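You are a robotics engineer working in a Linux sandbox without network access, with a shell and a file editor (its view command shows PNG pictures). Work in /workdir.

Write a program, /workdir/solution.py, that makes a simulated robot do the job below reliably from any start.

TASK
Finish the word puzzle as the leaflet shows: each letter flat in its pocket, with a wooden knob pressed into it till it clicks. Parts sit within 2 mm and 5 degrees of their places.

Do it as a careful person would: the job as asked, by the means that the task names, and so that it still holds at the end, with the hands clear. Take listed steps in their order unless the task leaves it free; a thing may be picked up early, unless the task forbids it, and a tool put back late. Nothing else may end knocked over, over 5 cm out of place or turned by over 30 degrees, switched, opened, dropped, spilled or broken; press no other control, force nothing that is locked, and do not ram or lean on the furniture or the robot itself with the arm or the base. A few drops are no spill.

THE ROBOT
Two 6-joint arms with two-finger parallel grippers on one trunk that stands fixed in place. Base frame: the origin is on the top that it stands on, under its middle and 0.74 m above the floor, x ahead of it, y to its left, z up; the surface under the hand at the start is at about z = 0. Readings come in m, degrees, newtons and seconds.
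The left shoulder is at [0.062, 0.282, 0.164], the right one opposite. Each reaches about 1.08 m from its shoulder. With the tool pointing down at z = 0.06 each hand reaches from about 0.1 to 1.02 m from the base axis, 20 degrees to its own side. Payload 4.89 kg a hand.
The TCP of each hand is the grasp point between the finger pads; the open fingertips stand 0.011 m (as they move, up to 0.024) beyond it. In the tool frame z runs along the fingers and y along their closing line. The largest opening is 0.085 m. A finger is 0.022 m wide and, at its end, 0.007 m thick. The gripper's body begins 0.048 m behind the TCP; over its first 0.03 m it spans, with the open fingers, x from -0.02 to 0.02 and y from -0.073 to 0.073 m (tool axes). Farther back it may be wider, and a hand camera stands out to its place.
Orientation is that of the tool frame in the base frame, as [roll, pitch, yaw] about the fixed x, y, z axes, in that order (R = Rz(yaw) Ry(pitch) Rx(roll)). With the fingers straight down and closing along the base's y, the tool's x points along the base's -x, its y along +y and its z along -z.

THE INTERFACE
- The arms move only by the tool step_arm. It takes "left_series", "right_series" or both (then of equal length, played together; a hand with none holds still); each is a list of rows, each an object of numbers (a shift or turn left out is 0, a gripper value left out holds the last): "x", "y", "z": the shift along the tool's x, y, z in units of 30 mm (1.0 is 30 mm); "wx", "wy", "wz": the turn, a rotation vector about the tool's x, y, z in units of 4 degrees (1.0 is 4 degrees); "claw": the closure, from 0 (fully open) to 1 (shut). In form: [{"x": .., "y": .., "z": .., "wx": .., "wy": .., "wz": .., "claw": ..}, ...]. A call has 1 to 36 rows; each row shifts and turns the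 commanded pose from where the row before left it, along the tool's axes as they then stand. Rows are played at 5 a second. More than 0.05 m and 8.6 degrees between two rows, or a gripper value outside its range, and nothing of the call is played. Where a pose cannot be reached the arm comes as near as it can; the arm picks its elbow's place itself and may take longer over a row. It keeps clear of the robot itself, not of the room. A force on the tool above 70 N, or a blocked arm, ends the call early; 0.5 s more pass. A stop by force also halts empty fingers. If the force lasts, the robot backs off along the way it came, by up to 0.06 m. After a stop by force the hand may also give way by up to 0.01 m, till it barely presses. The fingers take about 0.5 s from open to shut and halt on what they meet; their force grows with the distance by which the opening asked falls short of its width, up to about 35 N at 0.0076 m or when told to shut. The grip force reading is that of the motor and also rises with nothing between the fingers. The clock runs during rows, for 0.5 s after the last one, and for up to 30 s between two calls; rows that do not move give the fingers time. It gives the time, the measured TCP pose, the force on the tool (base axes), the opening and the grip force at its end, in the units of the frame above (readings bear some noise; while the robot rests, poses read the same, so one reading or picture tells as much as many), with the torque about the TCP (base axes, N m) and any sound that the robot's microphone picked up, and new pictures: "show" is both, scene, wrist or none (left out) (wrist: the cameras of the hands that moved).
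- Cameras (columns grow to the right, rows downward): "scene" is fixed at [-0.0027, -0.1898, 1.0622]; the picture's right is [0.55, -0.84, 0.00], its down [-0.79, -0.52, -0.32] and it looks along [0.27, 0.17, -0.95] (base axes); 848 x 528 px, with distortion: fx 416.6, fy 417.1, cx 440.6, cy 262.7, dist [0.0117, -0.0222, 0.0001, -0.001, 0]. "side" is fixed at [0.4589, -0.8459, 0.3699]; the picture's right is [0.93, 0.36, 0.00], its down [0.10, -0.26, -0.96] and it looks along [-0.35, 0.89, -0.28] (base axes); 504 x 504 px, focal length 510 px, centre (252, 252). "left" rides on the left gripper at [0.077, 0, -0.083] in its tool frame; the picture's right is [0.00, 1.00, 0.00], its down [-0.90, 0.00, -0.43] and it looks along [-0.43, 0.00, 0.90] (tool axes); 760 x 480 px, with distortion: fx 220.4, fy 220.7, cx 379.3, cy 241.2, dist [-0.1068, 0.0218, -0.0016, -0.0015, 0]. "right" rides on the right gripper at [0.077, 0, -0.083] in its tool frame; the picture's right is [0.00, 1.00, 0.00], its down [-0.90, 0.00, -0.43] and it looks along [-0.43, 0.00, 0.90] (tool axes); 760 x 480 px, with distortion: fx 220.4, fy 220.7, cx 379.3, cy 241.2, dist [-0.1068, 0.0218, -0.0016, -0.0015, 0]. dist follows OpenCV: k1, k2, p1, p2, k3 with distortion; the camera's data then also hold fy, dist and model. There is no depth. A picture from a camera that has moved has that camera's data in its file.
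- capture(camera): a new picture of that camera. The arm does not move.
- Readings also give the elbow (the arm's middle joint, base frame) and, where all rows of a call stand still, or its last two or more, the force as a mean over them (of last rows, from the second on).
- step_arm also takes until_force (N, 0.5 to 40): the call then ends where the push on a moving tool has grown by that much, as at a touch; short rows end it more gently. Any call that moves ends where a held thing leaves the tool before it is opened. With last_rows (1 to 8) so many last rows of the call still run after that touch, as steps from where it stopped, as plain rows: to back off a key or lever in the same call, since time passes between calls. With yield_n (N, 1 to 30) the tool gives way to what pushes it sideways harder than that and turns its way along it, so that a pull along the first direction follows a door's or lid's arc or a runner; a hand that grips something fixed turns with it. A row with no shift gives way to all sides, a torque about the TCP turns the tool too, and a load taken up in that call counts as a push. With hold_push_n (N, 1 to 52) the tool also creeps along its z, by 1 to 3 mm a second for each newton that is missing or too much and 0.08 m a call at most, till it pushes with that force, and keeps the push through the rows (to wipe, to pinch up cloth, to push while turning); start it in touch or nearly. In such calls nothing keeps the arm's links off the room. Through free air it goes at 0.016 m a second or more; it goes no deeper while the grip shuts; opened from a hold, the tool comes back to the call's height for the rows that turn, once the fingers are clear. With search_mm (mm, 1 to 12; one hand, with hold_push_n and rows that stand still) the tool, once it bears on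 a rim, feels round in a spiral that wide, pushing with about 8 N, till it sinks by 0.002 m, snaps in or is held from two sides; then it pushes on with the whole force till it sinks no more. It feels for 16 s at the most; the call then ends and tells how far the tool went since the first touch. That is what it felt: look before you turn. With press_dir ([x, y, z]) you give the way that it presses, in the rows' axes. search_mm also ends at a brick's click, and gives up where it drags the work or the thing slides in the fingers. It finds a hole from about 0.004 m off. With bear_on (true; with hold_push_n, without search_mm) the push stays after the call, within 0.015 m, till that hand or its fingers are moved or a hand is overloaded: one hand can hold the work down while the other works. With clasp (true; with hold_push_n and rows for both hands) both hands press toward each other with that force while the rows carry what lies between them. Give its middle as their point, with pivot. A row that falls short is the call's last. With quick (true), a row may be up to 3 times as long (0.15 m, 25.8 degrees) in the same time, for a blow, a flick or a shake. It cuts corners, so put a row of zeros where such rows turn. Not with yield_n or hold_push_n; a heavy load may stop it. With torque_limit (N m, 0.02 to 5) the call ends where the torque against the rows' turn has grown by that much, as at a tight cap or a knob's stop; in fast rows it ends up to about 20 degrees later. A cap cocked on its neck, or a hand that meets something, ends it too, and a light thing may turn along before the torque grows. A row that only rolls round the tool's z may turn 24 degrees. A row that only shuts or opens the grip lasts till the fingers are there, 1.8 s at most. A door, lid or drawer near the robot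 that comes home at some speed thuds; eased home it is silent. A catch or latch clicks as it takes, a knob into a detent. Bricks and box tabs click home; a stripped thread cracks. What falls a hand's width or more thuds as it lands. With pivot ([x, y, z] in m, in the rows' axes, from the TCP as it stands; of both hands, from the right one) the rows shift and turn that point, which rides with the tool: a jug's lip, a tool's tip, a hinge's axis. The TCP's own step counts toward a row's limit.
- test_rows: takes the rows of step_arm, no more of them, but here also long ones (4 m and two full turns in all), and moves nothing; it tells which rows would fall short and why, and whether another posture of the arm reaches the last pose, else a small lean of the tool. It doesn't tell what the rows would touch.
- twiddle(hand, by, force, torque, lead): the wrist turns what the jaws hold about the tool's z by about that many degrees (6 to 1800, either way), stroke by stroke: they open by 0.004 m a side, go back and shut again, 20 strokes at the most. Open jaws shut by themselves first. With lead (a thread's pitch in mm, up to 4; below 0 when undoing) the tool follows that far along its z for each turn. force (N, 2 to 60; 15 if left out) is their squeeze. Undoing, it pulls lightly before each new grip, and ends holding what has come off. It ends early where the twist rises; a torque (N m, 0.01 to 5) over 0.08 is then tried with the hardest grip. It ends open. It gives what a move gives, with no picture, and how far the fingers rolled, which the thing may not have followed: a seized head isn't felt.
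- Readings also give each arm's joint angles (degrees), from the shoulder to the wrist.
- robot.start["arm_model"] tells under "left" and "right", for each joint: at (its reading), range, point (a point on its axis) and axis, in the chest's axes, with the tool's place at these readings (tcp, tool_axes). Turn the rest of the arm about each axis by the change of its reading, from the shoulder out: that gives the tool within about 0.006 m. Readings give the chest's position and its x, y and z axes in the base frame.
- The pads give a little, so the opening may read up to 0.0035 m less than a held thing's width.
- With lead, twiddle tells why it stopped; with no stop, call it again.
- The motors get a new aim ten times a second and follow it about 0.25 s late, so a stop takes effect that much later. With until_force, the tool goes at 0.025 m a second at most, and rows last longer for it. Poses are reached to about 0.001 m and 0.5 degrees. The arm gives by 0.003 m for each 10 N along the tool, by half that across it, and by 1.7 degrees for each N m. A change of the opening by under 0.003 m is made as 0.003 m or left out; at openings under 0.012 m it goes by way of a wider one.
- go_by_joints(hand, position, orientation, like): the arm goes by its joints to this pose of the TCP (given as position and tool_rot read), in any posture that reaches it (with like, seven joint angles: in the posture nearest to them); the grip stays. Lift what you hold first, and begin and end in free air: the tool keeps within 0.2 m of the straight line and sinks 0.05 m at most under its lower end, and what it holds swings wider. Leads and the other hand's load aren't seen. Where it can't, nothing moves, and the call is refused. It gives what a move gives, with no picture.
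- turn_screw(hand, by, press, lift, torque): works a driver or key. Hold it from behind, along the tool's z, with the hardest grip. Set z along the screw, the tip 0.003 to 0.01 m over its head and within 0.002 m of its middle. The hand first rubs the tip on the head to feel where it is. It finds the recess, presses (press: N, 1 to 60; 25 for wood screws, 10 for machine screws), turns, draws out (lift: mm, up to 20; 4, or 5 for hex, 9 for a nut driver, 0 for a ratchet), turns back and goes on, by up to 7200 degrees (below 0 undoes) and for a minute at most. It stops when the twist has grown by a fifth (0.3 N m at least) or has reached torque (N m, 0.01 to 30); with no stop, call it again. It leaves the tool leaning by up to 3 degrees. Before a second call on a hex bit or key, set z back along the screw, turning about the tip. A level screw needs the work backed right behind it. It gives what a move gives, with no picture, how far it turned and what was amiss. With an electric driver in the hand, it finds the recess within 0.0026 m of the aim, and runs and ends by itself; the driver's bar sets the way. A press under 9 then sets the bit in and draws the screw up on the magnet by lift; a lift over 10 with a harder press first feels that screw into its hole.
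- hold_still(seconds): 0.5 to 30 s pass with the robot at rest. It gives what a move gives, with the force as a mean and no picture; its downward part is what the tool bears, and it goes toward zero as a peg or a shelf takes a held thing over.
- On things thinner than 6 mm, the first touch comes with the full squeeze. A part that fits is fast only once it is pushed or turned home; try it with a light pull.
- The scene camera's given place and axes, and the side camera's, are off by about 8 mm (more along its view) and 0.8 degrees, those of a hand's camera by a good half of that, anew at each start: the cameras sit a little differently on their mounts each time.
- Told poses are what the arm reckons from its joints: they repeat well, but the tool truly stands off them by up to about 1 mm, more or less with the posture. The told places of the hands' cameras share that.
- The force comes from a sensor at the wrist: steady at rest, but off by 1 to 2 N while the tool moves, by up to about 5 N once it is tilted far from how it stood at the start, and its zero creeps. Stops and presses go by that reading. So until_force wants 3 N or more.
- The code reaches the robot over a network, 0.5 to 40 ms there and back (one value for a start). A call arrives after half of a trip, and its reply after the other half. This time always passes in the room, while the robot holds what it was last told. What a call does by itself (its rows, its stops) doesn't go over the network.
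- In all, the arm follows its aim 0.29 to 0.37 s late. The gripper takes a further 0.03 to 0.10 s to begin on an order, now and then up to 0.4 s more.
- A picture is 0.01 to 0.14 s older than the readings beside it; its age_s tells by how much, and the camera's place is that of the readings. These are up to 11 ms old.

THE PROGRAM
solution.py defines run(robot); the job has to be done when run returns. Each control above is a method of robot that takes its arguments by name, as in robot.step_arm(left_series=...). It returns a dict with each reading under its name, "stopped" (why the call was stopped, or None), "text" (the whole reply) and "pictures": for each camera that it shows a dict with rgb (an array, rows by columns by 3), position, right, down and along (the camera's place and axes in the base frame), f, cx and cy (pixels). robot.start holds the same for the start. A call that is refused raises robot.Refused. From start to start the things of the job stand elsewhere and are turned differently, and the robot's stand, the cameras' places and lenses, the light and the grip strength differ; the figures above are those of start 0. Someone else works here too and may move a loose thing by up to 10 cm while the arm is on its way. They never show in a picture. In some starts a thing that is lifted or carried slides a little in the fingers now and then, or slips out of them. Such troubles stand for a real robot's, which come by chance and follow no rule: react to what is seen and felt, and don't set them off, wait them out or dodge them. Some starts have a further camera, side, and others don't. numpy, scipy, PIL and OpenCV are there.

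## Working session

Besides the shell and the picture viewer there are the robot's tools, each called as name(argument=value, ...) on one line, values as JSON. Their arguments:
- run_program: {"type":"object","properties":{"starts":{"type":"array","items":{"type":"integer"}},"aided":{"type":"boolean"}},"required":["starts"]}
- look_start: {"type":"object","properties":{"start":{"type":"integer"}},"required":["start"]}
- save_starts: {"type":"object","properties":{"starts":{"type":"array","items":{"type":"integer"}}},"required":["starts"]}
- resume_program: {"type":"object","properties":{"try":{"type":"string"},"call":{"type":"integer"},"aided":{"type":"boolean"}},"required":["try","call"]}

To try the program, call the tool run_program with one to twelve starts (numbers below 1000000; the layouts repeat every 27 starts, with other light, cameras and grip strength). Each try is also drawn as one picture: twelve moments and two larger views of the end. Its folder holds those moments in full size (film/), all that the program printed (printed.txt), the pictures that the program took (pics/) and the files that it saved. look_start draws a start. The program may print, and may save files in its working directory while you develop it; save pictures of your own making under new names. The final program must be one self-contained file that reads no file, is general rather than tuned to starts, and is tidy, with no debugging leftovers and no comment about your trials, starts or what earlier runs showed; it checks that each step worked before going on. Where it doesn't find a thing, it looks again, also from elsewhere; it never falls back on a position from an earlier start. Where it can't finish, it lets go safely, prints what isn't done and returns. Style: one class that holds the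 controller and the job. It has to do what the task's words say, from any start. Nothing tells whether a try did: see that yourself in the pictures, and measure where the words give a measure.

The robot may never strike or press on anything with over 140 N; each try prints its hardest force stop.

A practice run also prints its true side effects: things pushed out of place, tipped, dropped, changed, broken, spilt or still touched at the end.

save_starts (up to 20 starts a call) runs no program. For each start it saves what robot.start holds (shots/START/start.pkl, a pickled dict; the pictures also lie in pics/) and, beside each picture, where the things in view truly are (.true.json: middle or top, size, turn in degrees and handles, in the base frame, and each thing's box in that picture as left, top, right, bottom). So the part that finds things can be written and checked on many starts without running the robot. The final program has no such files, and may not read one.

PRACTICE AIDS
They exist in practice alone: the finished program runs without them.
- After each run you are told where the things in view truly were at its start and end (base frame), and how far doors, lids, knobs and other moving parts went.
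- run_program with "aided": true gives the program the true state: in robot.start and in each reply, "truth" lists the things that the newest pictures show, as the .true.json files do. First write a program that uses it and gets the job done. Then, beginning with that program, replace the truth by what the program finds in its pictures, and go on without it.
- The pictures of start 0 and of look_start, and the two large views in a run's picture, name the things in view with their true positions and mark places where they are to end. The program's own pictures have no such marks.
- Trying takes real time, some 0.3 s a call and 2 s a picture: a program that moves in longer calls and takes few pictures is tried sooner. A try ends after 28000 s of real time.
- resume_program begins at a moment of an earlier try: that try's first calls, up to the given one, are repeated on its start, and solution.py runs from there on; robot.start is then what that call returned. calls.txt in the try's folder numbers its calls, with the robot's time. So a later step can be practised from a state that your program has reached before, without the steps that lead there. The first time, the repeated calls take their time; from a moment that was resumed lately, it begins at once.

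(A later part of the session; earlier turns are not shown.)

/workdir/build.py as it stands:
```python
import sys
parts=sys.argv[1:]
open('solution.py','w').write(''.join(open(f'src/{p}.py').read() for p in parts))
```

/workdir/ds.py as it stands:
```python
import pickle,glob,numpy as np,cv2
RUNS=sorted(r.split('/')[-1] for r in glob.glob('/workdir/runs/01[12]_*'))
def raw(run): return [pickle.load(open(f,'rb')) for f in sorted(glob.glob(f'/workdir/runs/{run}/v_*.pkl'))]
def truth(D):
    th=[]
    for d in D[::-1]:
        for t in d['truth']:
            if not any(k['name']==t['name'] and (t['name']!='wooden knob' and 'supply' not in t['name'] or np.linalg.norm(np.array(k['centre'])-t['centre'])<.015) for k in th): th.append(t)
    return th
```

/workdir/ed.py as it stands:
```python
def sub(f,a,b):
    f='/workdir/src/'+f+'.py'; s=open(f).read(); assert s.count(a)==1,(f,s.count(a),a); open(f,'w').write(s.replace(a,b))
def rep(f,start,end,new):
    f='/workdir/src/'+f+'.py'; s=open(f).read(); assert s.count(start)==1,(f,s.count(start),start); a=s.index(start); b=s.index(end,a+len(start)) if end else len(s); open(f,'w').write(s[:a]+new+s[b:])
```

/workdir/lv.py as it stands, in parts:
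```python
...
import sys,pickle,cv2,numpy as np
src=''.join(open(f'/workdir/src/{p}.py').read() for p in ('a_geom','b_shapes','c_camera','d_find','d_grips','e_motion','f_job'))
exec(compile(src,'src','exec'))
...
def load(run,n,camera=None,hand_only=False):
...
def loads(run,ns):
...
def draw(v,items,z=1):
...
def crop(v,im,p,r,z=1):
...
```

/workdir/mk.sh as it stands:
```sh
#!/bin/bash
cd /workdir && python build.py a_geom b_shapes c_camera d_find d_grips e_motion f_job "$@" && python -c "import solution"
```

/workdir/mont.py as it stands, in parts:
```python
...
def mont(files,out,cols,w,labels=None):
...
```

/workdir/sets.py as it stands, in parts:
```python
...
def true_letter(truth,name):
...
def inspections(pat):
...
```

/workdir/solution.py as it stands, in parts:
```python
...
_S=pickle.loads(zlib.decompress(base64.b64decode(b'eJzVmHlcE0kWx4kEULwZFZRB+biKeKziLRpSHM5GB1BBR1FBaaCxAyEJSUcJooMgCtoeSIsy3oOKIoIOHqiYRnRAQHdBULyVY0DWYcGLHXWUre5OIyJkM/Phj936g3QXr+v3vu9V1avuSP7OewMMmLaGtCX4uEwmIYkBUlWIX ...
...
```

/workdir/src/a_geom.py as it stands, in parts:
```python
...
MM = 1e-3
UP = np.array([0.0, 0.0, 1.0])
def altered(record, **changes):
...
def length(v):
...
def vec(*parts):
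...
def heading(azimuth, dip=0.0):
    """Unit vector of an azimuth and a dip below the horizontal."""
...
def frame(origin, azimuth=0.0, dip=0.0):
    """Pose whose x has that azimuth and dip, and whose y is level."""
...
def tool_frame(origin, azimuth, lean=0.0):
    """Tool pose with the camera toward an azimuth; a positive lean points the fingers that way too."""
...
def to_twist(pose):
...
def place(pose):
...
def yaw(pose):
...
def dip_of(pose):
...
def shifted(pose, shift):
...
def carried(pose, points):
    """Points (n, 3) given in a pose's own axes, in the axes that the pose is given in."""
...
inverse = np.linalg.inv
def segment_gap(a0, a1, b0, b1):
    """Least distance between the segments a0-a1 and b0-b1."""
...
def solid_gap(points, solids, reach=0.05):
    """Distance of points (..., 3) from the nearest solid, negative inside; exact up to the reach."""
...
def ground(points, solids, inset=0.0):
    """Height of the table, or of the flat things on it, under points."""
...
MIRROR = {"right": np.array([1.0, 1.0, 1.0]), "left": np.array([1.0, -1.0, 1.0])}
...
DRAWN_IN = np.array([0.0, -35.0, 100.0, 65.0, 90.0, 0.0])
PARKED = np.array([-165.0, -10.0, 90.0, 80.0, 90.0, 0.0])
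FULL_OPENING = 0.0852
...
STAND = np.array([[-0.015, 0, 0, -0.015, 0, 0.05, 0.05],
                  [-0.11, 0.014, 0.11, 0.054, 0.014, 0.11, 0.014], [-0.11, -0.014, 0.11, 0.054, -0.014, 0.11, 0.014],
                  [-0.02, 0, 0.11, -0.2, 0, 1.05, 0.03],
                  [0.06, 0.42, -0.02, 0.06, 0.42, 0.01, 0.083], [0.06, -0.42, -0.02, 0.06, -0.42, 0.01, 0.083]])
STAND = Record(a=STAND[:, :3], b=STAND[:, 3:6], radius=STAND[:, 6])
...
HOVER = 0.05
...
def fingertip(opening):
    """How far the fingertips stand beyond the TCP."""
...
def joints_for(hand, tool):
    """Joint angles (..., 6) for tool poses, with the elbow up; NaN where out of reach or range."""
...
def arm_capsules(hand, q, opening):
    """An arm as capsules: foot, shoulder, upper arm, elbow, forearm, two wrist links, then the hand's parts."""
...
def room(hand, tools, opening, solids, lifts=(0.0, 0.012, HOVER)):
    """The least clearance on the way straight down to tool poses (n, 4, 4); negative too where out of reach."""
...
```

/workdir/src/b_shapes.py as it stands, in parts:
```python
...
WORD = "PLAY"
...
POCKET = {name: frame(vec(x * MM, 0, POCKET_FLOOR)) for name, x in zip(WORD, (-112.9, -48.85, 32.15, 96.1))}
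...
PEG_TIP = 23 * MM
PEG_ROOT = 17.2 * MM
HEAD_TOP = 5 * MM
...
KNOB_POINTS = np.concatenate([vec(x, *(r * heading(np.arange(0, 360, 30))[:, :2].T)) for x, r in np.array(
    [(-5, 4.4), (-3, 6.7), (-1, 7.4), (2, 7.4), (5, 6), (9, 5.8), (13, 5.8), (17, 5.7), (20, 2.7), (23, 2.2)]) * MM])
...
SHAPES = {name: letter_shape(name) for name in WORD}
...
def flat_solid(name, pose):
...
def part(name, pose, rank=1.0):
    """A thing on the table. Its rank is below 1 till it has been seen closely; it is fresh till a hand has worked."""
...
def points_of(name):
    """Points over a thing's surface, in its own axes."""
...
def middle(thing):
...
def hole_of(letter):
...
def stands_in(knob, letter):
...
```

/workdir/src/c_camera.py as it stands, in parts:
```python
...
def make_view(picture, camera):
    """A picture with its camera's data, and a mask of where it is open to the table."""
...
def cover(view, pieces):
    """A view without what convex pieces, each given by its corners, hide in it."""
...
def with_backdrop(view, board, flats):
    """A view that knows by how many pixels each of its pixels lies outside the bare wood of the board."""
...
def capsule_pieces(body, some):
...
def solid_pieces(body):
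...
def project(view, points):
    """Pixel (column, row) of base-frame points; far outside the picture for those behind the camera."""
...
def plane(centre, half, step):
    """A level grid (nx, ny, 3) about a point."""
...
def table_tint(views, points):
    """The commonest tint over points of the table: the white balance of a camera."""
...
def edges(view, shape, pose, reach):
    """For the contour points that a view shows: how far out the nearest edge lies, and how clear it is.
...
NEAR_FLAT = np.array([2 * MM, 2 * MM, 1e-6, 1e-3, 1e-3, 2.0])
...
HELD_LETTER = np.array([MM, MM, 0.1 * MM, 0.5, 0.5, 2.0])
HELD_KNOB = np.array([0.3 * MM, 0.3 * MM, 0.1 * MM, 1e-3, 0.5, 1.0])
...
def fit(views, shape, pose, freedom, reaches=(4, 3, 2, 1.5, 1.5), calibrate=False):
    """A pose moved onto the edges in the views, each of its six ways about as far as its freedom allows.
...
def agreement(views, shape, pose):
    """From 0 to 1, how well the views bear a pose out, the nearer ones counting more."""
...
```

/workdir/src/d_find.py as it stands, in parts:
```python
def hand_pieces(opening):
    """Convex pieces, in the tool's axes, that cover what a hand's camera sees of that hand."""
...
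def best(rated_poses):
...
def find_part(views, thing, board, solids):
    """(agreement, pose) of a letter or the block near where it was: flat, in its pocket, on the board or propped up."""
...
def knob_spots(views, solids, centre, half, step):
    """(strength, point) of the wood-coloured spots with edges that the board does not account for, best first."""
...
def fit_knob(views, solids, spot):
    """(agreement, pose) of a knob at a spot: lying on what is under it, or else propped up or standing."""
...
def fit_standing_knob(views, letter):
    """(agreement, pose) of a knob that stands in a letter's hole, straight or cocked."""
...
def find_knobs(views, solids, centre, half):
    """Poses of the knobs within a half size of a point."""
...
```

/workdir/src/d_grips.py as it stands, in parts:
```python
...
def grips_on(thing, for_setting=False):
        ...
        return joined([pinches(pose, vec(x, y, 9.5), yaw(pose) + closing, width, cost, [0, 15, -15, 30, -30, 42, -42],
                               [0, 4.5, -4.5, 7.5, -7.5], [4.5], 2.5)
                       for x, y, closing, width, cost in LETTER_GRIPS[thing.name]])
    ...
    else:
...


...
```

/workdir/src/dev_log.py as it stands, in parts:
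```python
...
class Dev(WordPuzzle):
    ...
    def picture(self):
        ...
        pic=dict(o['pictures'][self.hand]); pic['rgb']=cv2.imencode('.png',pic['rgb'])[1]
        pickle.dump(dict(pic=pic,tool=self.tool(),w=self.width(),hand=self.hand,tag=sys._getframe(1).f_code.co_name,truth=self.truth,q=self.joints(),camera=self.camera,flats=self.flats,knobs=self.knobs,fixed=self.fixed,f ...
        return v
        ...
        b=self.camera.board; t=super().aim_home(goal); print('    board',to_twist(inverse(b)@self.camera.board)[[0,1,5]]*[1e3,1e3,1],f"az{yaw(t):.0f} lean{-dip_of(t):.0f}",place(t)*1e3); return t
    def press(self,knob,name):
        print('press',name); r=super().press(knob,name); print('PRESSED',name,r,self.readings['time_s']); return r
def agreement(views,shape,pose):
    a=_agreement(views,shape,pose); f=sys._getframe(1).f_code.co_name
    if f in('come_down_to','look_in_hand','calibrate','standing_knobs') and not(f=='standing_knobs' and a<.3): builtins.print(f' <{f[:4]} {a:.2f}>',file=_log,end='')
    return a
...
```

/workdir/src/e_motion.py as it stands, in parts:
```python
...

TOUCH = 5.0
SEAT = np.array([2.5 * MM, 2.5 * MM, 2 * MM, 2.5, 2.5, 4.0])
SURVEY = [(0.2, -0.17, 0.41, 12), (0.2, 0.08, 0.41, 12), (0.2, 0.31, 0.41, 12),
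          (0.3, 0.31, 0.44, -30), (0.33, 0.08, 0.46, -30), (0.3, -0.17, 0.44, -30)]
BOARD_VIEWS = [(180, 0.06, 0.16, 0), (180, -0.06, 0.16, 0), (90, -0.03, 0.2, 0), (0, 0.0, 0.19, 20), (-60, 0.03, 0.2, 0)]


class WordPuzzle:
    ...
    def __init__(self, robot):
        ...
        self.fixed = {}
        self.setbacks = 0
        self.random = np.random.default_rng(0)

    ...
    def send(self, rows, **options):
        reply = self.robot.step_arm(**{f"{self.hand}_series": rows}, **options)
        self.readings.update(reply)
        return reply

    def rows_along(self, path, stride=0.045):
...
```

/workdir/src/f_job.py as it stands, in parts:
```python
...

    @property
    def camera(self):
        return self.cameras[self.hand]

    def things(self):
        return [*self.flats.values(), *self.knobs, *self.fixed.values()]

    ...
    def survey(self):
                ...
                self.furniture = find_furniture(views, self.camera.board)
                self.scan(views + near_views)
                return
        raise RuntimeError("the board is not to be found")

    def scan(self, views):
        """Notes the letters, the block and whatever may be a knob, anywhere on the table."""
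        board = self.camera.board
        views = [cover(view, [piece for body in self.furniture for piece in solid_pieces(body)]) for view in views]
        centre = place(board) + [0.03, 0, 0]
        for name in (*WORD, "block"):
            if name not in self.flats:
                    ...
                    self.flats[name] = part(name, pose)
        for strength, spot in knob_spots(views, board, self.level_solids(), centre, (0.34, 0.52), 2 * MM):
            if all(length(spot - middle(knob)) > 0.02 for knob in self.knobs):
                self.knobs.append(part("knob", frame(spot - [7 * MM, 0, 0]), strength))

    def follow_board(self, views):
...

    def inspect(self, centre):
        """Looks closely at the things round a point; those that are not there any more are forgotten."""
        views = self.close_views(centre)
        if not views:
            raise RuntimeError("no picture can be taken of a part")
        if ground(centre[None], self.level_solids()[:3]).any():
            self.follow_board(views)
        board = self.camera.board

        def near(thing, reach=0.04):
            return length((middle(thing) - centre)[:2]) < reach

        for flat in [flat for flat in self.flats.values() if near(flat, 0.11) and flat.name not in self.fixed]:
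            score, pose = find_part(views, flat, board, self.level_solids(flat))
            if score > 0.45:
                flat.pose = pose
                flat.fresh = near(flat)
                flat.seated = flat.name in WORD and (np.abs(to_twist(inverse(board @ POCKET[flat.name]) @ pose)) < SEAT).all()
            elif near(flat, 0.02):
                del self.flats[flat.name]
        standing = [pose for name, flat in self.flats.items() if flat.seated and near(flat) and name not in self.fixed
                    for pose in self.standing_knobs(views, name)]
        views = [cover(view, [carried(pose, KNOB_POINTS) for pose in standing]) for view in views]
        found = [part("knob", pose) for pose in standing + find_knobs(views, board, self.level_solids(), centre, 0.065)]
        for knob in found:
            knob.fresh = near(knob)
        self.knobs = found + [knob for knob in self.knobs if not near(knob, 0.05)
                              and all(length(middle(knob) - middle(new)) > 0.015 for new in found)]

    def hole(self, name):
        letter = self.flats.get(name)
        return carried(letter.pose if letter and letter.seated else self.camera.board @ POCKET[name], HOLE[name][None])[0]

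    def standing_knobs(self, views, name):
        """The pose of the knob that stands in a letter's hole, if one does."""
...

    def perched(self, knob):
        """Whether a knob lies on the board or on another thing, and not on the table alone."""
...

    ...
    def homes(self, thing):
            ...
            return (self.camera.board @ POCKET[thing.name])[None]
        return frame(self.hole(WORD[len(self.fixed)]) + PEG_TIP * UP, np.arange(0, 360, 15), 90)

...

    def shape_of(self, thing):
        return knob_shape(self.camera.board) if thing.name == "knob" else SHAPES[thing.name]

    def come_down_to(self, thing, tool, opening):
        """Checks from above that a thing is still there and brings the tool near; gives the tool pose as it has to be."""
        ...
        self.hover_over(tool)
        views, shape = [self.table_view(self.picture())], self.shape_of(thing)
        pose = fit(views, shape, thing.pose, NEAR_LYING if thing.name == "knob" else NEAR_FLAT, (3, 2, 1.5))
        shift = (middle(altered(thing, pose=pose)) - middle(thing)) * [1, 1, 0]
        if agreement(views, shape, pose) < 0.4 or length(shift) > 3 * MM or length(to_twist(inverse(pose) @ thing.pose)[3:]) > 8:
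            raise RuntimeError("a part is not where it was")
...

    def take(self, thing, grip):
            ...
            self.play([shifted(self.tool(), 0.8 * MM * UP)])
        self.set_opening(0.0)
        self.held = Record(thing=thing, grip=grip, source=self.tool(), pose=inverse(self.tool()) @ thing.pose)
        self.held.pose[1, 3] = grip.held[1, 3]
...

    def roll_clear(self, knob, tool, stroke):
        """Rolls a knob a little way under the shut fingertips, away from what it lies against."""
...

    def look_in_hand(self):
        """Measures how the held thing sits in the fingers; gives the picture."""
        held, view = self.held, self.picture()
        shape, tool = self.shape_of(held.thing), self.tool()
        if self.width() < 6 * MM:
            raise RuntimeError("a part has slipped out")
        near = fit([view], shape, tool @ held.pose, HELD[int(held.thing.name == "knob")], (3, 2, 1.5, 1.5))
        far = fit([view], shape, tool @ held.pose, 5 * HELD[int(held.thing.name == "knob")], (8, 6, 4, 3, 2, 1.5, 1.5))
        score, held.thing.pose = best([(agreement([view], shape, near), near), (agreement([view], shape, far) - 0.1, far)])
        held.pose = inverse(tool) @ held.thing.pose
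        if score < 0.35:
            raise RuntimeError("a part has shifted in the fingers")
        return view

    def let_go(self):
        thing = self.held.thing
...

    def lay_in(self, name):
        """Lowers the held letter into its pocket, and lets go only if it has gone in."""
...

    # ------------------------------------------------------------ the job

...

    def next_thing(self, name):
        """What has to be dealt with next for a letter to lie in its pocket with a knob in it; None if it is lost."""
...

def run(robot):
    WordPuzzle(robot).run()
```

```bash
cd /workdir && cat > e3.py <<'E'
from ed import *
sub('f_job','''        views = [cover(view, [piece for body in self.furniture for piece in solid_pieces(body)]) for view in views]
        centre = place(board) + [0.03, 0, 0]
''','''        centre = place(board) + [0.03, 0, 0]
''')
sub('f_job','''                self.scan(views + near_views)
''','''                pieces = [piece for body in self.furniture for piece in solid_pieces(body)]
                self.scan([cover(view, pieces) for view in views + near_views])
''')
sub('f_job','''        board = self.camera.board
        centre = place(board) + [0.03, 0, 0]
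''','''        centre = place(self.camera.board) + [0.03, 0, 0]
''')
sub('f_job','''        for strength, spot in knob_spots(views, board, self.level_solids(), centre, (0.34, 0.52), 2 * MM):
            if all(length(spot - middle(knob)) > 0.02 for knob in self.knobs):
                self.knobs.append(part("knob", frame(spot - [7 * MM, 0, 0]), strength))
''','''        for strength, spot in knob_spots(self.knob_views(views), self.level_solids(), centre, (0.34, 0.52), 2 * MM):
            self.suspect_knob(spot, strength)

    def suspect_knob(self, spot, rank):
        if all(length((spot - middle(knob))[:2]) > 0.02 for knob in self.knobs) and self.in_the_open(spot):
            self.knobs.append(part("knob", frame(spot - [7 * MM, 0, 0]), rank))

    def in_the_open(self, point):
        return min(solid_gap(point, self.furniture), (segment_gap(point, point, STAND.a, STAND.b) - STAND.radius).min()) > 0

    def knob_views(self, views):
        return [with_backdrop(view, self.camera.board, self.flats.values()) for view in views]
''')
rep('f_job','    def inspect(self, centre):','    def perched(','''    def inspect(self, centre):
        """Looks closely at the things round a point; those that are not there any more are forgotten."""
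        def near(thing, reach=0.04):
            return length((middle(thing) - centre)[:2]) < reach

        views = self.close_views(centre)
        if not views:
            self.knobs = [knob for knob in self.knobs if not near(knob, 0.01)]
            raise RuntimeError("no picture can be taken of a part")
        if ground(centre[None], self.level_solids()[:3]).any():
            self.follow_board(views)
        flats = [flat for flat in self.flats.values() if near(flat, 0.11) and flat.name not in self.fixed]
        for flat in flats:
            score, pose = find_part(views, flat, self.camera.board, self.level_solids(flat))
            if score > 0.45 and (near(flat) or not flat.seated):
                flat.pose = pose
                flat.fresh, flat.seated = near(flat), self.in_pocket(flat)
            elif near(flat, 0.02):
                del self.flats[flat.name]
        views = self.knob_views(views)
        standing = [fit_standing_knob(views, flat) for flat in flats if flat.name in WORD and flat.fresh and near(flat)]
        standing = [pose for score, pose in standing if score > 0.6]
        views = [cover(view, [carried(pose, 1.15 * KNOB_POINTS) for pose in standing]) for view in views]
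        found = [part("knob", pose) for pose in standing + find_knobs(views, self.level_solids(), centre, 0.065)
                 if self.in_the_open(place(pose))]
        for knob in found:
            knob.fresh = near(knob)
        self.knobs = found + [knob for knob in self.knobs if not near(knob, 0.04)
                              and all(length(middle(knob) - middle(new)) > 0.015 for new in found)]

    def in_pocket(self, flat):
        return flat.name in WORD and (np.abs(to_twist(inverse(self.camera.board @ POCKET[flat.name]) @ flat.pose)) < SEAT).all()

''')
sub('f_job','''        return frame(self.hole(WORD[len(self.fixed)]) + PEG_TIP * UP, np.arange(0, 360, 15), 90)''',
'''        letter = self.flats.get(self.to_do[0])
        pose = letter.pose if letter and letter.seated else self.camera.board @ POCKET[self.to_do[0]]
        return frame(hole_of(part(self.to_do[0], pose)) + PEG_TIP * UP, np.arange(0, 360, 15), 90)''')
sub('f_job','''    def things(self):''','''    @property
    def to_do(self):
        return [name for name in WORD if name not in self.fixed]

    def things(self):''')
rep('f_job','    def shape_of(','    def come_down_to(','')
sub('f_job','views, shape = [self.table_view(self.picture())], self.shape_of(thing)','views, shape = self.knob_views([self.table_view(self.picture())]), SHAPES[thing.name]')
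sub('f_job','agreement(views, shape, pose) < 0.4 or','agreement(views, shape, pose) < 0.45 or')
rep('f_job','        self.set_opening(0.0)\n        self.held = Record','    def roll_clear(','''        self.set_opening(grip.width - SQUEEZE if grip.width > 2 * SQUEEZE else 0.0)
        self.held = Record(thing=thing, grip=grip, source=self.tool(), pose=inverse(self.tool()) @ thing.pose)
        self.held.pose[1, 3] = grip.held[1, 3]
        self.load, self.clicked = carried(self.held.pose, points_of(thing.name)), False
        if abs(self.width() - grip.width) > 4.5 * MM:
            raise RuntimeError("the grip is not the one planned")
        self.rise()
        self.check_grip()

    def gripping(self):
        return self.width() > self.opening[self.hand] + 5 * MM

    def check_grip(self):
        if not self.gripping():
            raise RuntimeError("a part has slipped out")

''')
rep('f_job','    def look_in_hand(','    def let_go(','''    def look_in_hand(self):
        """Measures how the held thing sits in the fingers; gives the picture."""
        self.check_grip()
        held, view = self.held, self.picture()
        views = [with_backdrop(view, self.camera.board, [flat for flat in self.flats.values() if flat is not held.thing])]
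        shape, freedom = SHAPES[held.thing.name], HELD_KNOB if held.thing.name == "knob" else HELD_LETTER
        near = fit(views, shape, self.tool() @ held.pose, freedom, (3, 2, 1.5, 1.5))
        far = fit(views, shape, self.tool() @ held.pose, 6 * freedom, (8, 6, 4, 3, 2, 1.5, 1.5))
        score, held.thing.pose = best([(agreement(views, shape, near), near), (agreement(views, shape, far) - 0.08, far)])
        held.pose = inverse(self.tool()) @ held.thing.pose
        if score < 0.35:
            raise RuntimeError("a part has shifted in the fingers")
        return view

''')
rep('f_job','    def lay_in(','    # ------------------------------------------------------------ the job','''    def lay_in(self, letter):
        """Lowers the held letter into its pocket, and lets go only if it has gone in."""
        for x, y in ((0, 0), (0, 0), (1, 0), (-1, 0), (0, 1), (0, -1)):
            tool = self.aim_home(POCKET[letter.name] @ frame(vec(x, y, 0) * MM))
            self.approach(tool, 0.011)
            if self.lower(shifted(tool, -2 * MM * UP)) < 5.7 * MM:
                return self.let_go()
            self.rise()
        self.suspect_knob(middle(part(letter.name, self.camera.board @ POCKET[letter.name])), 0.5)
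        raise RuntimeError(f"the {letter.name} does not go into its pocket")

    def stand_in(self, letter, goal):
        """Feels for the hole with the held knob's peg, which goes deeper there than beside it, and leaves it standing."""
        tool = self.aim_home(inverse(self.camera.board) @ goal)
        letter.seated = False
        beside = shifted(tool, 6.5 * MM * letter.pose[:3, 1])
        self.approach(beside, 6 * MM)
        level = self.lower(shifted(beside, -5 * MM * UP)) - 5 * MM
        if abs(level) > 4 * MM:
            raise RuntimeError(f"the peg does not touch the {letter.name} where it should")
        for offset in np.r_[[0 * UP], 3.3 * MM * heading(yaw(tool) + np.array([0, 180, 60, 240, 120, 300]))]:
            self.check_grip()
            over = shifted(tool, offset + (level + 2.5 * MM) * UP)
            self.play([shifted(self.tool(), 2.5 * MM * UP), over])
            self.settle(over)
            if self.lower(shifted(over, -7.5 * MM * UP)) < 4.1 * MM:
                self.send([{}] * 5, hold_push_n=8, press_dir=(-self.tool()[2, :3]).tolist())
                self.aim[self.hand] = self.tool()
                return self.let_go()
        raise RuntimeError(f"the peg does not find the hole of the {letter.name}")

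    def press(self, knob, letter):
        """Presses a standing knob home with the shut fingertips, which draw its head over the hole as they do so."""
        hole = hole_of(letter)
        tools = tool_frame(vec(*place(knob.pose)[:2], hole[2] + PEG_ROOT + HEAD_TOP), np.arange(0, 360, 15))
        tools = tools @ frame(-fingertip(0.0) * UP)
        tools = tools[room(self.hand, tools, 0.0, self.solids(knob)) > 0]
        self.opening[self.hand], knob.fresh = 0.0, False
        number = self.go_to_any(shifted(tools, HOVER * UP), np.zeros(len(tools)))
        if number is None:
            raise RuntimeError("there is no room to press a knob")
        deepest = shifted(tools[number], -3 * MM * UP)
        self.approach(tools[number], 0.011)
        if self.lower(deepest) < MM:
            raise RuntimeError(f"there is no knob in the {letter.name}")
        for force in PRESS_FORCES:
            x, y, _ = ((hole - place(self.tool())) * [1, 1, 0]) @ self.tool()[:3, :3] / 0.03 / 3
            if self.send([{"x": x, "y": y}] * 3 + [{}] * 4, hold_push_n=force)["stopped"] or self.clicked:
                break
        self.aim[self.hand] = self.tool()
        self.play([shifted(self.tool(), (force * 0.3 + 4) * MM * UP)])
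        proud = self.lower(shifted(self.tool(), (place(deepest) - place(self.tool()))[2] * UP)) - 3 * MM
        self.rise()
        if proud > (2.5 if self.clicked else 1.2) * MM:
            raise RuntimeError(f"the knob does not go home in the {letter.name}")
        self.knobs = [other for other in self.knobs if other is not knob]
        self.fixed[letter.name] = altered(knob, pose=frame(hole + PEG_ROOT * UP, 0, 90))
        self.setbacks = 0

''')
rep('f_job','    def next_thing(','def run(robot):','''    def next_thing(self, letter):
        """What has to be dealt with next for a letter to lie in its pocket with a knob in it; None if it is lost."""
        def promise(knob):
            trouble = sum(length(middle(knob) - spot) < 0.02 for spot in self.troubles)
            return knob.rank + 9 * stands_in(knob, letter) + (length(middle(knob) - middle(letter)) < 0.05) - 0.3 * trouble

        if letter.seated:
            return max(self.knobs, default=None, key=lambda knob: promise(knob) + 0.5 * knob.fresh)
        pocket = middle(part(letter.name, self.camera.board @ POCKET[letter.name]))
        in_the_way = [knob for knob in self.knobs if self.perched(knob) and not stands_in(knob, letter) and promise(knob) > -0.3
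                      and min(length(middle(knob) - middle(letter)) + 0.04, length(middle(knob) - pocket)) < 0.1]
        return letter if not letter.fresh and self.in_pocket(letter) else (in_the_way + [letter])[0]

    def step(self, name):
        """Takes one step toward a letter's lying in its pocket with a knob pressed into it."""
        self.take_turn("right")
        letter = self.flats.get(name)
        thing = letter and self.next_thing(letter)
        if thing is None:
            return self.scan(self.wide_views(again=True))
        self.focus = middle(thing)
        if not thing.fresh:
            return self.inspect(self.focus)
        if thing.name == "knob" and stands_in(thing, letter):
            return self.press(thing, letter)
        ready = thing is letter or (letter.seated and not self.perched(thing))
        way = ready and self.setbacks % 4 != 3 and self.way_home(thing, self.solids(thing))
        if not way:
            return self.put_aside(thing)
        self.take(thing, way[0])
        return self.lay_in(letter) if thing is letter else self.stand_in(letter, way[1])

    def look_over(self):
        """Checks that the finished letters still lie in their pockets; those that don't are to be done again."""
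        views = self.close_views(place(self.camera.board), height=0.19)
        for name in WORD:
            pose = fit(views, SHAPES[name], self.camera.board @ POCKET[name], NEAR_FLAT)
            if agreement(views, SHAPES[name], pose) < 0.6:
                self.knobs.append(self.fixed.pop(name))
                self.flats[name].seated = False

    def recover(self):
        """After a setback: puts back what the hand holds, and clears the hand from the table."""
        self.setbacks += 1
        self.troubles.append(self.focus)
        if self.held is not None:
            self.send([{}] * 2)
            source = self.held.source
            if self.gripping() and length(place(self.tool()) - place(source)) > 3 * MM:
                self.rise()
                self.travel(joints_for(self.hand, shifted(source, HOVER * UP)))
                self.lower(shifted(self.tool(), (place(source) - place(self.tool()))[2] * UP))
            self.let_go()
        self.rise()

    def work(self):
        for hand in MIRROR:
            self.hand = hand
            self.rise(0.33)
            if hand == "right":
                self.travel(DRAWN_IN)
        self.take_turn("right")
        self.survey()
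        for _ in range(MOST_STEPS):
            name = self.to_do[0]
            try:
                self.step(name)
            except RuntimeError as setback:
                print(f"Setback at the {name}: {setback}.")
                self.recover()
            if not self.to_do:
                self.look_over()
            if not self.to_do:
                return
            if self.setbacks > MOST_SETBACKS:
                break
        raise RuntimeError("there were too many setbacks")

    def run(self):
        try:
            self.work()
        except (RuntimeError, self.robot.Refused) as trouble:
            self.recover()
            print(f"Not finished, as {trouble}. Still to do: {', '.join(self.to_do)}.")
        self.rise(0.15)


''')
sub('e_motion','''TOUCH = 5.0
''','''TOUCH = 5.0
PRESS_FORCES = (8, 14, 20, 27, 34, 42, 50)
SQUEEZE = 0.012
MOST_STEPS = 150
MOST_SETBACKS = 12
''')
sub('e_motion','''        self.setbacks = 0
''','''        self.clicked = False
        self.focus = np.zeros(3)
        self.troubles = []
        self.setbacks = 0
''')
sub('e_motion','''        self.readings.update(reply)
''','''        self.readings.update(reply)
        self.clicked |= "snap" in str(reply.get("heard"))
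''')
sub('d_grips','[0, 4.5, -4.5, 7.5, -7.5], [4.5], 2.5)','[0, 4.5, -4.5, 7.5, -7.5], [4.5, 3], 2.5)')
# dev log
sub('dev_log',"def press(self,knob,name):\n        print('press',name); r=super().press(knob,name); print('PRESSED',name,r,self.readings['time_s']); return r","def press(self,knob,letter):\n        print('press',letter.name); super().press(knob,letter); print('PRESSED',letter.name,self.clicked,self.readings['time_s'])\n    def resume(self):\n        self.recover() if self.held else 0; self.setbacks=0; self.survey=self.rise=lambda *a:0; t=self.travel; self.travel=lambda g:0; tt=self.take_turn\n        def take_turn(h): self.hand=_S['hand']; del self.rise,self.travel,self.take_turn\n        self.take_turn=take_turn; self.work()")
sub('dev_log',"'calibrate','standing_knobs') and not(f=='standing_knobs' and a<.3)","'calibrate','look_over')")
sub('dev_log',"camera=self.camera,flats","camera=self.camera,cameras=self.cameras,flats")
E
python e3.py && ./mk.sh dev_log && cat > reg.py <<'E'
# offline regression of scan/inspect on stored views
from sets import *
import time,os
class Off(WordPuzzle):
    def __init__(s,cam):
        s.hand='right'; s.cameras={'right':cam}; s.flats={}; s.knobs=[]; s.fixed={}; s.furniture=[]
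    def close_views(s,c): return s.V
import lv
G=lv.__dict__
_fk=G['fit_knob']; _fs=G['fit_standing_knob']; LOG=[]
def fk(*a): r=_fk(*a); LOG.append(('k',)+r); return r
def fs(*a): r=_fs(*a); LOG.append(('s',)+r); return r
G['fit_knob']=fk; G['fit_standing_knob']=fs
def judge(tag,truth,c,o):
    K=[t for t in truth if t['name']=='wooden knob' or t['name'].endswith('knob')]
    out=[]
    for kind,sc,p in LOG:
        m=carried(p,vec([9*MM],0,0))[0]; t=min(K,key=lambda t:length(m-t['centre']),default=None)
        e=length(m-t['centre'])*1e3 if t else 99
        if e<5: 
            if sc<.7 or e>2.8: out.append(f"{kind}T {sc:.2f} e{e:.1f} z{t['centre'][2]*1e3:.0f} r{length((m-c)[:2])*1e3:.0f}")
        elif sc>.38: out.append(f"{kind}F {sc:.2f} e{e:.0f} {(m*1e3).round()}")
    for t in K:
        if length((t['centre']-c)[:2])<.035 and not any(length(middle(k)-t['centre'])<.006 for k in o.knobs+list(o.fixed.values())): out.append(f"MISSED {t['centre']}")
    for n,f in o.flats.items():
        if n in WORD and f.fresh:
            tp,t=true_letter(truth,n)
            if t is None: continue
            e=length(middle(f)-middle(part(n,tp)))*1e3
            if e>2.8 or f.seated!=(abs(t['centre'][2]-.011)<.0006) or abs(dip_of(f.pose))>1: out.append(f"{n} e{e:.1f} seated {f.seated} z{t['centre'][2]} tilt{t['tilt']}")
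    if out: print(tag,*out,sep=' | ')
    LOG.clear()
def old(run):
    from ds import raw,truth
    D=raw(run); cal=pickle.load(open('cal.pkl','rb'))
    if run not in cal: return
    cam=Record(correction=cal[run][0],board=cal[run][1],white=None); o=Off(cam)
    def view(d,furn=[]):
        v=make_view(d['pic'],cam); v=cover(v,[carried(d['tool'],p) for p in hand_pieces(d['w'])]+capsule_pieces(STAND,np.s_[:])+capsule_pieces(arm_capsules(d['hand'],d['q'],FULL_OPENING),np.s_[:5])+capsule_pieces(arm_capsules('left',PARKED,FULL_OPENING),np.s_[:5])+[p for b in furn for p in solid_pieces(b)]); return v
    V=[view(d) for d in D[:8]]; cam.white=table_tint(V[:3],plane(vec(.25,.1,0),(.25,.4),.005))
    o.furniture=find_furniture(V[:3],cam.board); o.scan([view(d,o.furniture) for d in D[:8]]); T=truth(D[:8])
    e=[length(middle(o.flats[n])-middle(part(n,true_letter(T,n)[0])))*1e3 if n in o.flats and true_letter(T,n)[1] else 999 for n in WORD]
    K=[t['centre'] for t in T if t['name']=='wooden knob']
    print(run,'scan',np.round(e),'leads T',[round(float(max([k.rank for k in o.knobs if length((middle(k)-c)[:2])<.02],default=0)),2) for c in K],'F',[round(float(k.rank),2) for k in o.knobs if all(length((middle(k)-c)[:2])>.02 for c in K)])
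    for i in range(8,len(D)-1,2):
        if D[i]['tag']!=D[i+1]['tag']: continue
        o.V=[view(d,o.furniture) for d in D[i:i+2]]; c=np.array(D[i]['tag'][1])
        for t in o.things(): t.fresh=False
        o.inspect(c); judge(f'{run} {i}',truth(D[i:i+2]),c,o)
def new(run,c,ns):
    V=loads(run,ns); d=V[-1].d; o=Off(V[0].camera); o.V=V
    for k in('flats','knobs','fixed','furniture'): setattr(o,k,d[k])
    for t in o.things(): t.fresh=False
    T=[t for v in V for t in v.d['truth'] or []]
    o.inspect(c); judge(f'{run} {ns[0]}',T,c,o)
if __name__=='__main__':
    for a in sys.argv[1:]:
        if a[:3] in('011','012'):
            for r in sorted(glob.glob('runs/'+a)): old(r.split('/')[1])
        else:
            for run,c,ns in inspections(a):
                if ns: new(run,c,ns)
E
(time python reg.py '011*' '012*' > /tmp/r1.txt 2>&1) 2>&1 | grep real & (time python reg.py '015*' > /tmp/r2.txt 2>&1) 2>&1 | grep real; wait; cat /tmp/r1.txt | cut -c1-220; cat /tmp/r2.txt | cut -c1-200
```

```text
real	3m32.947s
real	3m55.182s
011_start0 scan [2. 3. 1. 1.] leads T [0.52, 0.52, 0.46, 0.55] F [0.43, 0.4, 0.24]
011_start0 14 | kT 0.79 e3.9 z17 r4 | kF 0.60 e84 [316. -17.  23.] | kF 0.40 e69 [321.  31.  23.]
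011_start0 18 | kF 0.74 e77 [171. 198.  18.]
011_start11 scan [  1.   2.   1. 999.] leads T [0.0, 0.42, 0.0, 0.48] F [0.44, 0.42, 0.38, 0.37, 0.36, 0.36, 0.35]
011_start11 10 | kF 0.46 e135 [165.  81.  24.] | kF 0.51 e133 [166. -13.  18.]
011_start11 12 | MISSED [0.29, 0.033, 0.006]
011_start11 16 | kF 0.70 e81 [165. 169.  24.]
011_start11 18 | MISSED [0.305, 0.23, 0.006]
011_start11 20 | kF 0.57 e69 [165. 234.  24.] | kF 0.48 e83 [179. 216.  24.]
011_start18 scan [2. 2. 2. 3.] leads T [0.5, 0.46, 0.58, 0.48] F [0.42, 0.34, 0.33, 0.32]
011_start8 scan [2. 3. 2. 2.] leads T [0.6, 0.52, 0.53, 0.49] F [0.45, 0.4, 0.36, 0.36, 0.35]
011_start8 18 | kF 0.66 e67 [224. 297.  18.]
012_start13 scan [999.   3. 999. 999.] leads T [0.67, 0.44, 0.0, 0.48] F [0.38, 0.34, 0.33, 0.32, 0.32, 0.3, 0.3]
012_start13 8 | kF 0.84 e13 [ 272. -109.    6.] | MISSED [0.263, -0.119, 0.006]
012_start13 20 | MISSED [0.378, 0.294, 0.007]
012_start14 scan [1. 2. 2. 1.] leads T [0.42, 0.53, 0.45, 0.5] F [0.32, 0.29, 0.26, 0.24]
012_start17 scan [3. 3. 1. 4.] leads T [0.48, 0.42, 0.45, 0.52] F [0.39, 0.37, 0.34, 0.34, 0.34]
012_start17 12 | kF 0.43 e67 [365.  23.  24.]
012_start17 16 | kF 0.46 e68 [235.  81.  18.] | kF 0.44 e60 [361.  89.  22.]
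012_start19 scan [1. 1. 1. 1.] leads T [0.47, 0.59, 0.47, 0.43] F [0.43, 0.36, 0.34, 0.34, 0.34]
012_start19 12 | kT 0.73 e3.9 z18 r4
012_start19 14 | kF 0.50 e77 [547.  36.   7.] | kF 0.41 e50 [534.   4.   6.] | kF 0.51 e78 [542.  45.   7.]
012_start19 18 | kF 0.61 e61 [318. 233.  18.] | kF 0.71 e65 [316. 218.  18.]
012_start21 scan [2. 1. 1. 1.] leads T [0.51, 0.55, 0.61, 0.48] F [0.45, 0.43, 0.41, 0.4, 0.38, 0.38]
012_start21 12 | kF 0.48 e44 [240. 112.  18.] | kF 0.60 e81 [265.   2.  16.]
012_start22 scan [1. 2. 1. 2.] leads T [0.49, 0.0, 0.45, 0.51] F [0.47, 0.46, 0.4, 0.38, 0.37, 0.33, 0.31]
012_start22 12 | kF 0.68 e73 [176. -79.  18.]
012_start22 14 | sF 0.39 e10 [ 96. -84.  23.] | kF 0.71 e73 [176. -78.  18.] | kF 0.79 e99 [167.  -5.  18.]
012_start22 16 | MISSED [0.391, 0.087, 0.006]
012_start23 scan [2. 3. 1. 1.] leads T [0.47, 0.48, 0.46, 0.48] F [0.42, 0.39, 0.35, 0.34, 0.33, 0.3]
012_start26 scan [  1.   2.   2. 999.] leads T [0.45, 0.5, 0.51, 0.46] F [0.44, 0.44, 0.43, 0.42, 0.41, 0.39]
012_start26 14 | kF 0.58 e67 [217. -18.  24.]
012_start5 scan [  1.   2.   2. 999.] leads T [0.54, 0.49, 0.53, 0.58] F [0.52, 0.45, 0.45, 0.43, 0.41, 0.39]
012_start5 12 | kF 0.79 e80 [120. 152.  24.] | kF 0.58 e76 [109. 166.  19.]
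012_start5 14 | kF 0.71 e9 [208. 127.  18.] | kF 0.44 e87 [135.  69.  23.] | kF 0.48 e71 [132. 106.  24.] | kF 0.44 e69 [130. 126.  24.] | kF 0.47 e73 [129. 145.  24.] | MISSED [0.199, 0.128, 0.018]
012_start5 20 | kF 0.55 e73 [140. 248.  18.] | kF 0.45 e89 [168. 247.  25.]
012_start57 scan [1. 2. 2. 1.] leads T [0.0, 0.49, 0.0, 0.0] F [0.51, 0.43, 0.41, 0.37, 0.36, 0.35, 0.35, 0.34]
012_start57 14 | MISSED [0.408, 0.036, 0.006]
012_start57 18 | kF 0.73 e51 [386. 143.   7.]
012_start57 20 | kF 0.72 e10 [330. 224.   7.] | kF 0.82 e48 [375. 153.   7.] | MISSED [0.331, 0.214, 0.006]
012_start7 scan [999. 999. 999.   2.] leads T [0.59, 0.42, 0.53, 0.0] F [0.39, 0.35, 0.32, 0.31, 0.28]
012_start7 16 | kT 0.63 e4.2 z17 r4 | kF 0.42 e57 [157. 135.  24.]
012_start9 scan [  1.   1.   1. 999.] leads T [0.65, 0.42, 0.4, 0.41] F [0.38, 0.34, 0.34, 0.32, 0.31, 0.3]
012_start9 18 | kF 0.50 e67 [228. 128.  24.] | kF 0.43 e59 [222. 120.  24.]
015_start0 11 | kT 0.93 e3.2 z17 r90
015_start0 20 | kF 0.43 e59 [239.  95.  18.] | kF 0.43 e111 [258. 166.  18.]
015_start0 31 | kF 0.76 e7 [257.  34.  18.] | kF 0.43 e67 [314.  15.  23.] | kF 0.46 e81 [314. -13.  23.] | kF 0.44 e79 [314.  88.  23.]
015_start0 40 | kF 0.45 e89 [209.  85.  18.] | kF 0.56 e49 [259. 166.  18.] | kF 0.57 e53 [234. 126.  18.]
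015_start0 44 | kF 0.50 e50 [259. 164.  18.] | kF 0.56 e52 [229. 125.  18.]
015_start0 54 | kF 0.54 e87 [218.  87.  18.] | kF 0.38 e44 [252. 158.  20.] | kF 0.46 e90 [260.  98.  18.]
015_start0 66 | kF 0.46 e80 [219.  94.  18.] | kF 0.42 e47 [256. 159.  18.] | kF 0.39 e82 [259. 106.  18.]
015_start1 16 | kF 0.42 e68 [291. 248.  18.] | kF 0.49 e129 [308. 308.  18.]
015_start1 19 | kF 0.56 e68 [232.  69.  18.] | kF 0.62 e91 [291.  69.  17.]
015_start1 24 | kF 0.44 e35 [286. 342.  18.] | kF 0.40 e21 [257. 341.  19.]
015_start1 40 | kF 0.48 e51 [310. 317.  18.]
015_start1 53 | kF 0.46 e18 [260. 244.  20.] | kF 0.44 e15 [258. 273.  21.] | kF 0.53 e34 [284. 279.  18.]
015_start1 57 | kF 0.48 e48 [308. 318.  18.] | kF 0.52 e19 [266. 245.  18.] | kF 0.53 e27 [278. 279.  18.]
015_start1 61 | kF 0.49 e11 [260. 252.  19.] | kF 0.42 e50 [310. 322.  18.] | kF 0.44 e25 [276. 278.  18.] | kF 0.42 e16 [270. 336.  19.]
015_start1 86 | kF 0.57 e322 [593. 459.   6.]
015_start1 98 | kF 0.41 e23 [300. 186.  20.]
015_start1 106 | kF 0.58 e64 [299. 120.  18.] | kF 0.42 e88 [305.  96.  20.] | kF 0.48 e29 [308. 175.  18.] | kF 0.38 e92 [283.  88.  19.]
015_start1 110 | kF 0.38 e74 [299. 109.  19.] | kF 0.40 e23 [302. 176.  19.]
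015_start1 117 | kF 0.41 e68 [407. 287.  24.]
015_start1 141 | kF 0.44 e32 [297. 115.  18.] | kF 0.51 e27 [306. 183.  19.] | kF 0.46 e46 [306.  91.  18.]
015_start11 11 | kF 0.55 e135 [169. -27.  18.]
015_start11 16 | kF 0.43 e113 [232. 145.  18.] | kF 0.50 e52 [257. 213.  18.]
015_start11 19 | kF 0.54 e41 [266. 233.  18.]
015_start11 35 | kF 0.48 e53 [263. 220.  18.] | kF 0.58 e50 [226. 176.  18.] | kF 0.44 e34 [191. 196.  18.]
015_start11 39 | kF 0.45 e13 [210. 236.  20.] | kF 0.43 e86 [209. 137.  18.]
015_start11 43 | kF 0.60 e44 [255. 224.  18.]
015_start2 28 | kF 0.38 e32 [192. 151.  18.]
015_start2 31 | kF 0.42 e17 [211. 189.  18.]
015_start2 39 | kF 0.48 e48 [257. 176.  18.] | kF 0.42 e80 [257. 110.  18.]
015_start2 47 | kF 0.45 e14 [209.  98.  21.] | kF 0.42 e48 [255. 111.  18.] | kF 0.56 e53 [261. 162.  18.]
015_start2 50 | kF 0.48 e28 [209.  84.  18.] | kF 0.51 e46 [255. 169.  18.] | kF 0.39 e49 [256. 109.  18.]
015_start2 58 | kF 0.48 e10 [206. 101.  21.]
015_start2 66 | kF 0.44 e17 [245.  29.  22.]
015_start2 93 | kF 0.48 e13 [242.  27.  22.] | kF 0.49 e62 [247. -30.  18.]
015_start2 101 | kF 0.45 e35 [248. -27.  18.] | kF 0.40 e17 [247.  29.  21.]
015_start2 105 | kF 0.39 e30 [247. -38.  18.] | kF 0.47 e17 [246.  27.  22.]
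015_start2 114 | kF 0.53 e17 [247.  33.  21.]
015_start2 139 | sF 0.43 e9 [212. -37.  29.] | kF 0.40 e13 [241.  23.  22.] | kF 0.46 e51 [260. -52.  18.]
015_start2 148 | kF 0.45 e64 [251. -31.  18.] | kF 0.43 e25 [253.  20.  18.]
015_start2 154 | kF 0.94 e393 [590. 277.   7.]
015_start26 16 | kF 0.49 e124 [260. 160.  18.]
015_start26 24 | kF 0.42 e52 [259. 161.  18.]
015_start26 37 | kF 0.51 e48 [257. 167.  18.]
015_start26 41 | kF 0.59 e44 [255. 173.  18.]
015_start26 44 | kF 0.41 e47 [258. 172.  18.]
015_start26 52 | sF 0.45 e11 [210. 110.  30.] | kF 0.59 e49 [256. 155.  18.]
015_start26 61 | kF 0.54 e51 [258. 154.  18.] | kF 0.40 e12 [206. 102.  22.]
015_start26 64 | kF 0.45 e18 [203.  97.  21.] | kF 0.47 e49 [258. 162.  18.]
015_start3 16 | kF 0.43 e128 [206. 191.  18.]
015_start3 28 | kF 0.45 e46 [259. 173.  18.]
015_start3 37 | kT 0.80 e4.9 z19 r18
```

```bash
cd /workdir && cat > u1.py <<'E'
from lv import *
cases=[('015_start1',[19,20,21],(291,69,17)),('015_start26',[41,42,43],(255,173,18)),('015_start11',[35,36,37],(226,176,18))]
ims=[]
for run,ns,p in cases:
    V=loads(run,ns); d=V[-1].d; b=V[0].camera.board
    V=[with_backdrop(v,b,d['flats'].values()) for v in V]
    sol=[flat_solid(n,b) for n in ('board','base','stops')]+[flat_solid(f.name,f.pose) for f in d['flats'].values()]
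    sc,pose=fit_knob(V,sol,np.array(p)*MM); print(sc,[(round(float(agreement([v],SHAPES['knob'],pose)),2),round(float(edges(v,SHAPES['knob'],pose,1.5*MM).share),2)) for v in V])
    for v in V:
        im=draw(v,[],3); m=cv2.resize(v.backdrop,None,fx=3,fy=3,interpolation=1)
        for c in cv2.findContours((m<0).astype(np.uint8),cv2.RETR_LIST,1)[0]: cv2.polylines(im,[c],True,(0,255,0))
        e=edges(v,SHAPES['knob'],pose,1.5*MM)
        for u,s in zip(project(v,e.points),e.support): cv2.circle(im,tuple(np.round((u+.5)*3-.5).astype(int)),2,(int(255*(1-s)),0,int(255*s)),-1)
        ims.append(crop(v,im,place(pose),50,3))
mont(ims,'v/a.png',3,330,list(range(12)))
E
python u1.py
```

```text
0.6227912687410884 [(0.0, 0.0), (0.62, 0.43), (0.0, 0.0)]
0.5697517339991953 [(0.57, 0.94), (0.0, 0.0), (0.6, 0.3)]
0.6489915892400205 [(0.76, 0.64), (0.44, 0.62), (0.7, 0.5)]
```

View /workdir/v/a.png

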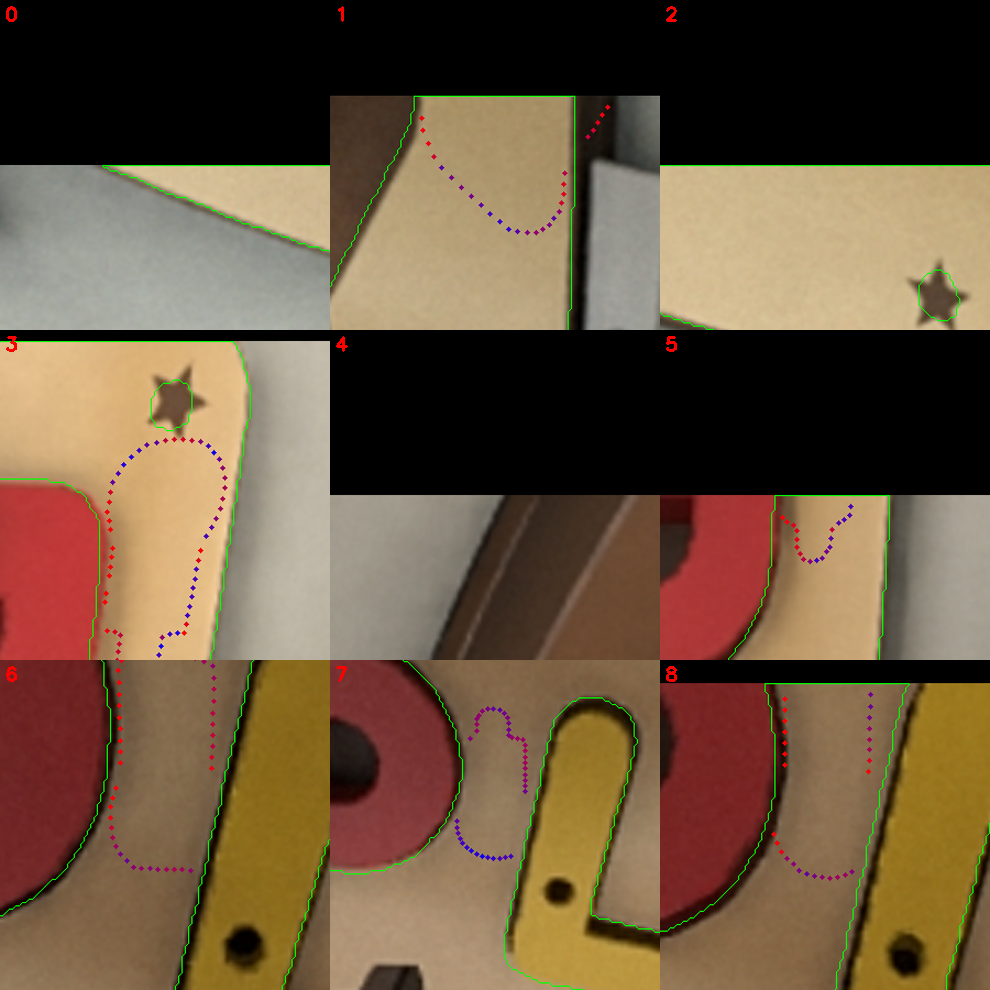

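```bash
cd /workdir && cat > u8.py <<'E'
from sets import *
from ds import raw,truth
ims=[]
cal=pickle.load(open('cal.pkl','rb'))
for run in ['011_start0','012_start13','012_start14','012_start17','012_start19','012_start5','012_start7','012_start9','012_start21','011_start18','012_start26']:
    D=raw(run); cam=Record(correction=cal[run][0],board=cal[run][1],white=None)
    for d in D[8:]:
        if d['tag'][0]=='wooden knob' and d['tag'][1][2]>.012:
            v=make_view(d['pic'],cam); v.d=d; ims.append(crop(v,draw(v,[],3),np.array(d['tag'][1]),36,3))
mont(ims,'v/a.png',6,216)
E
python u8.py
```

```text
(no output)
```

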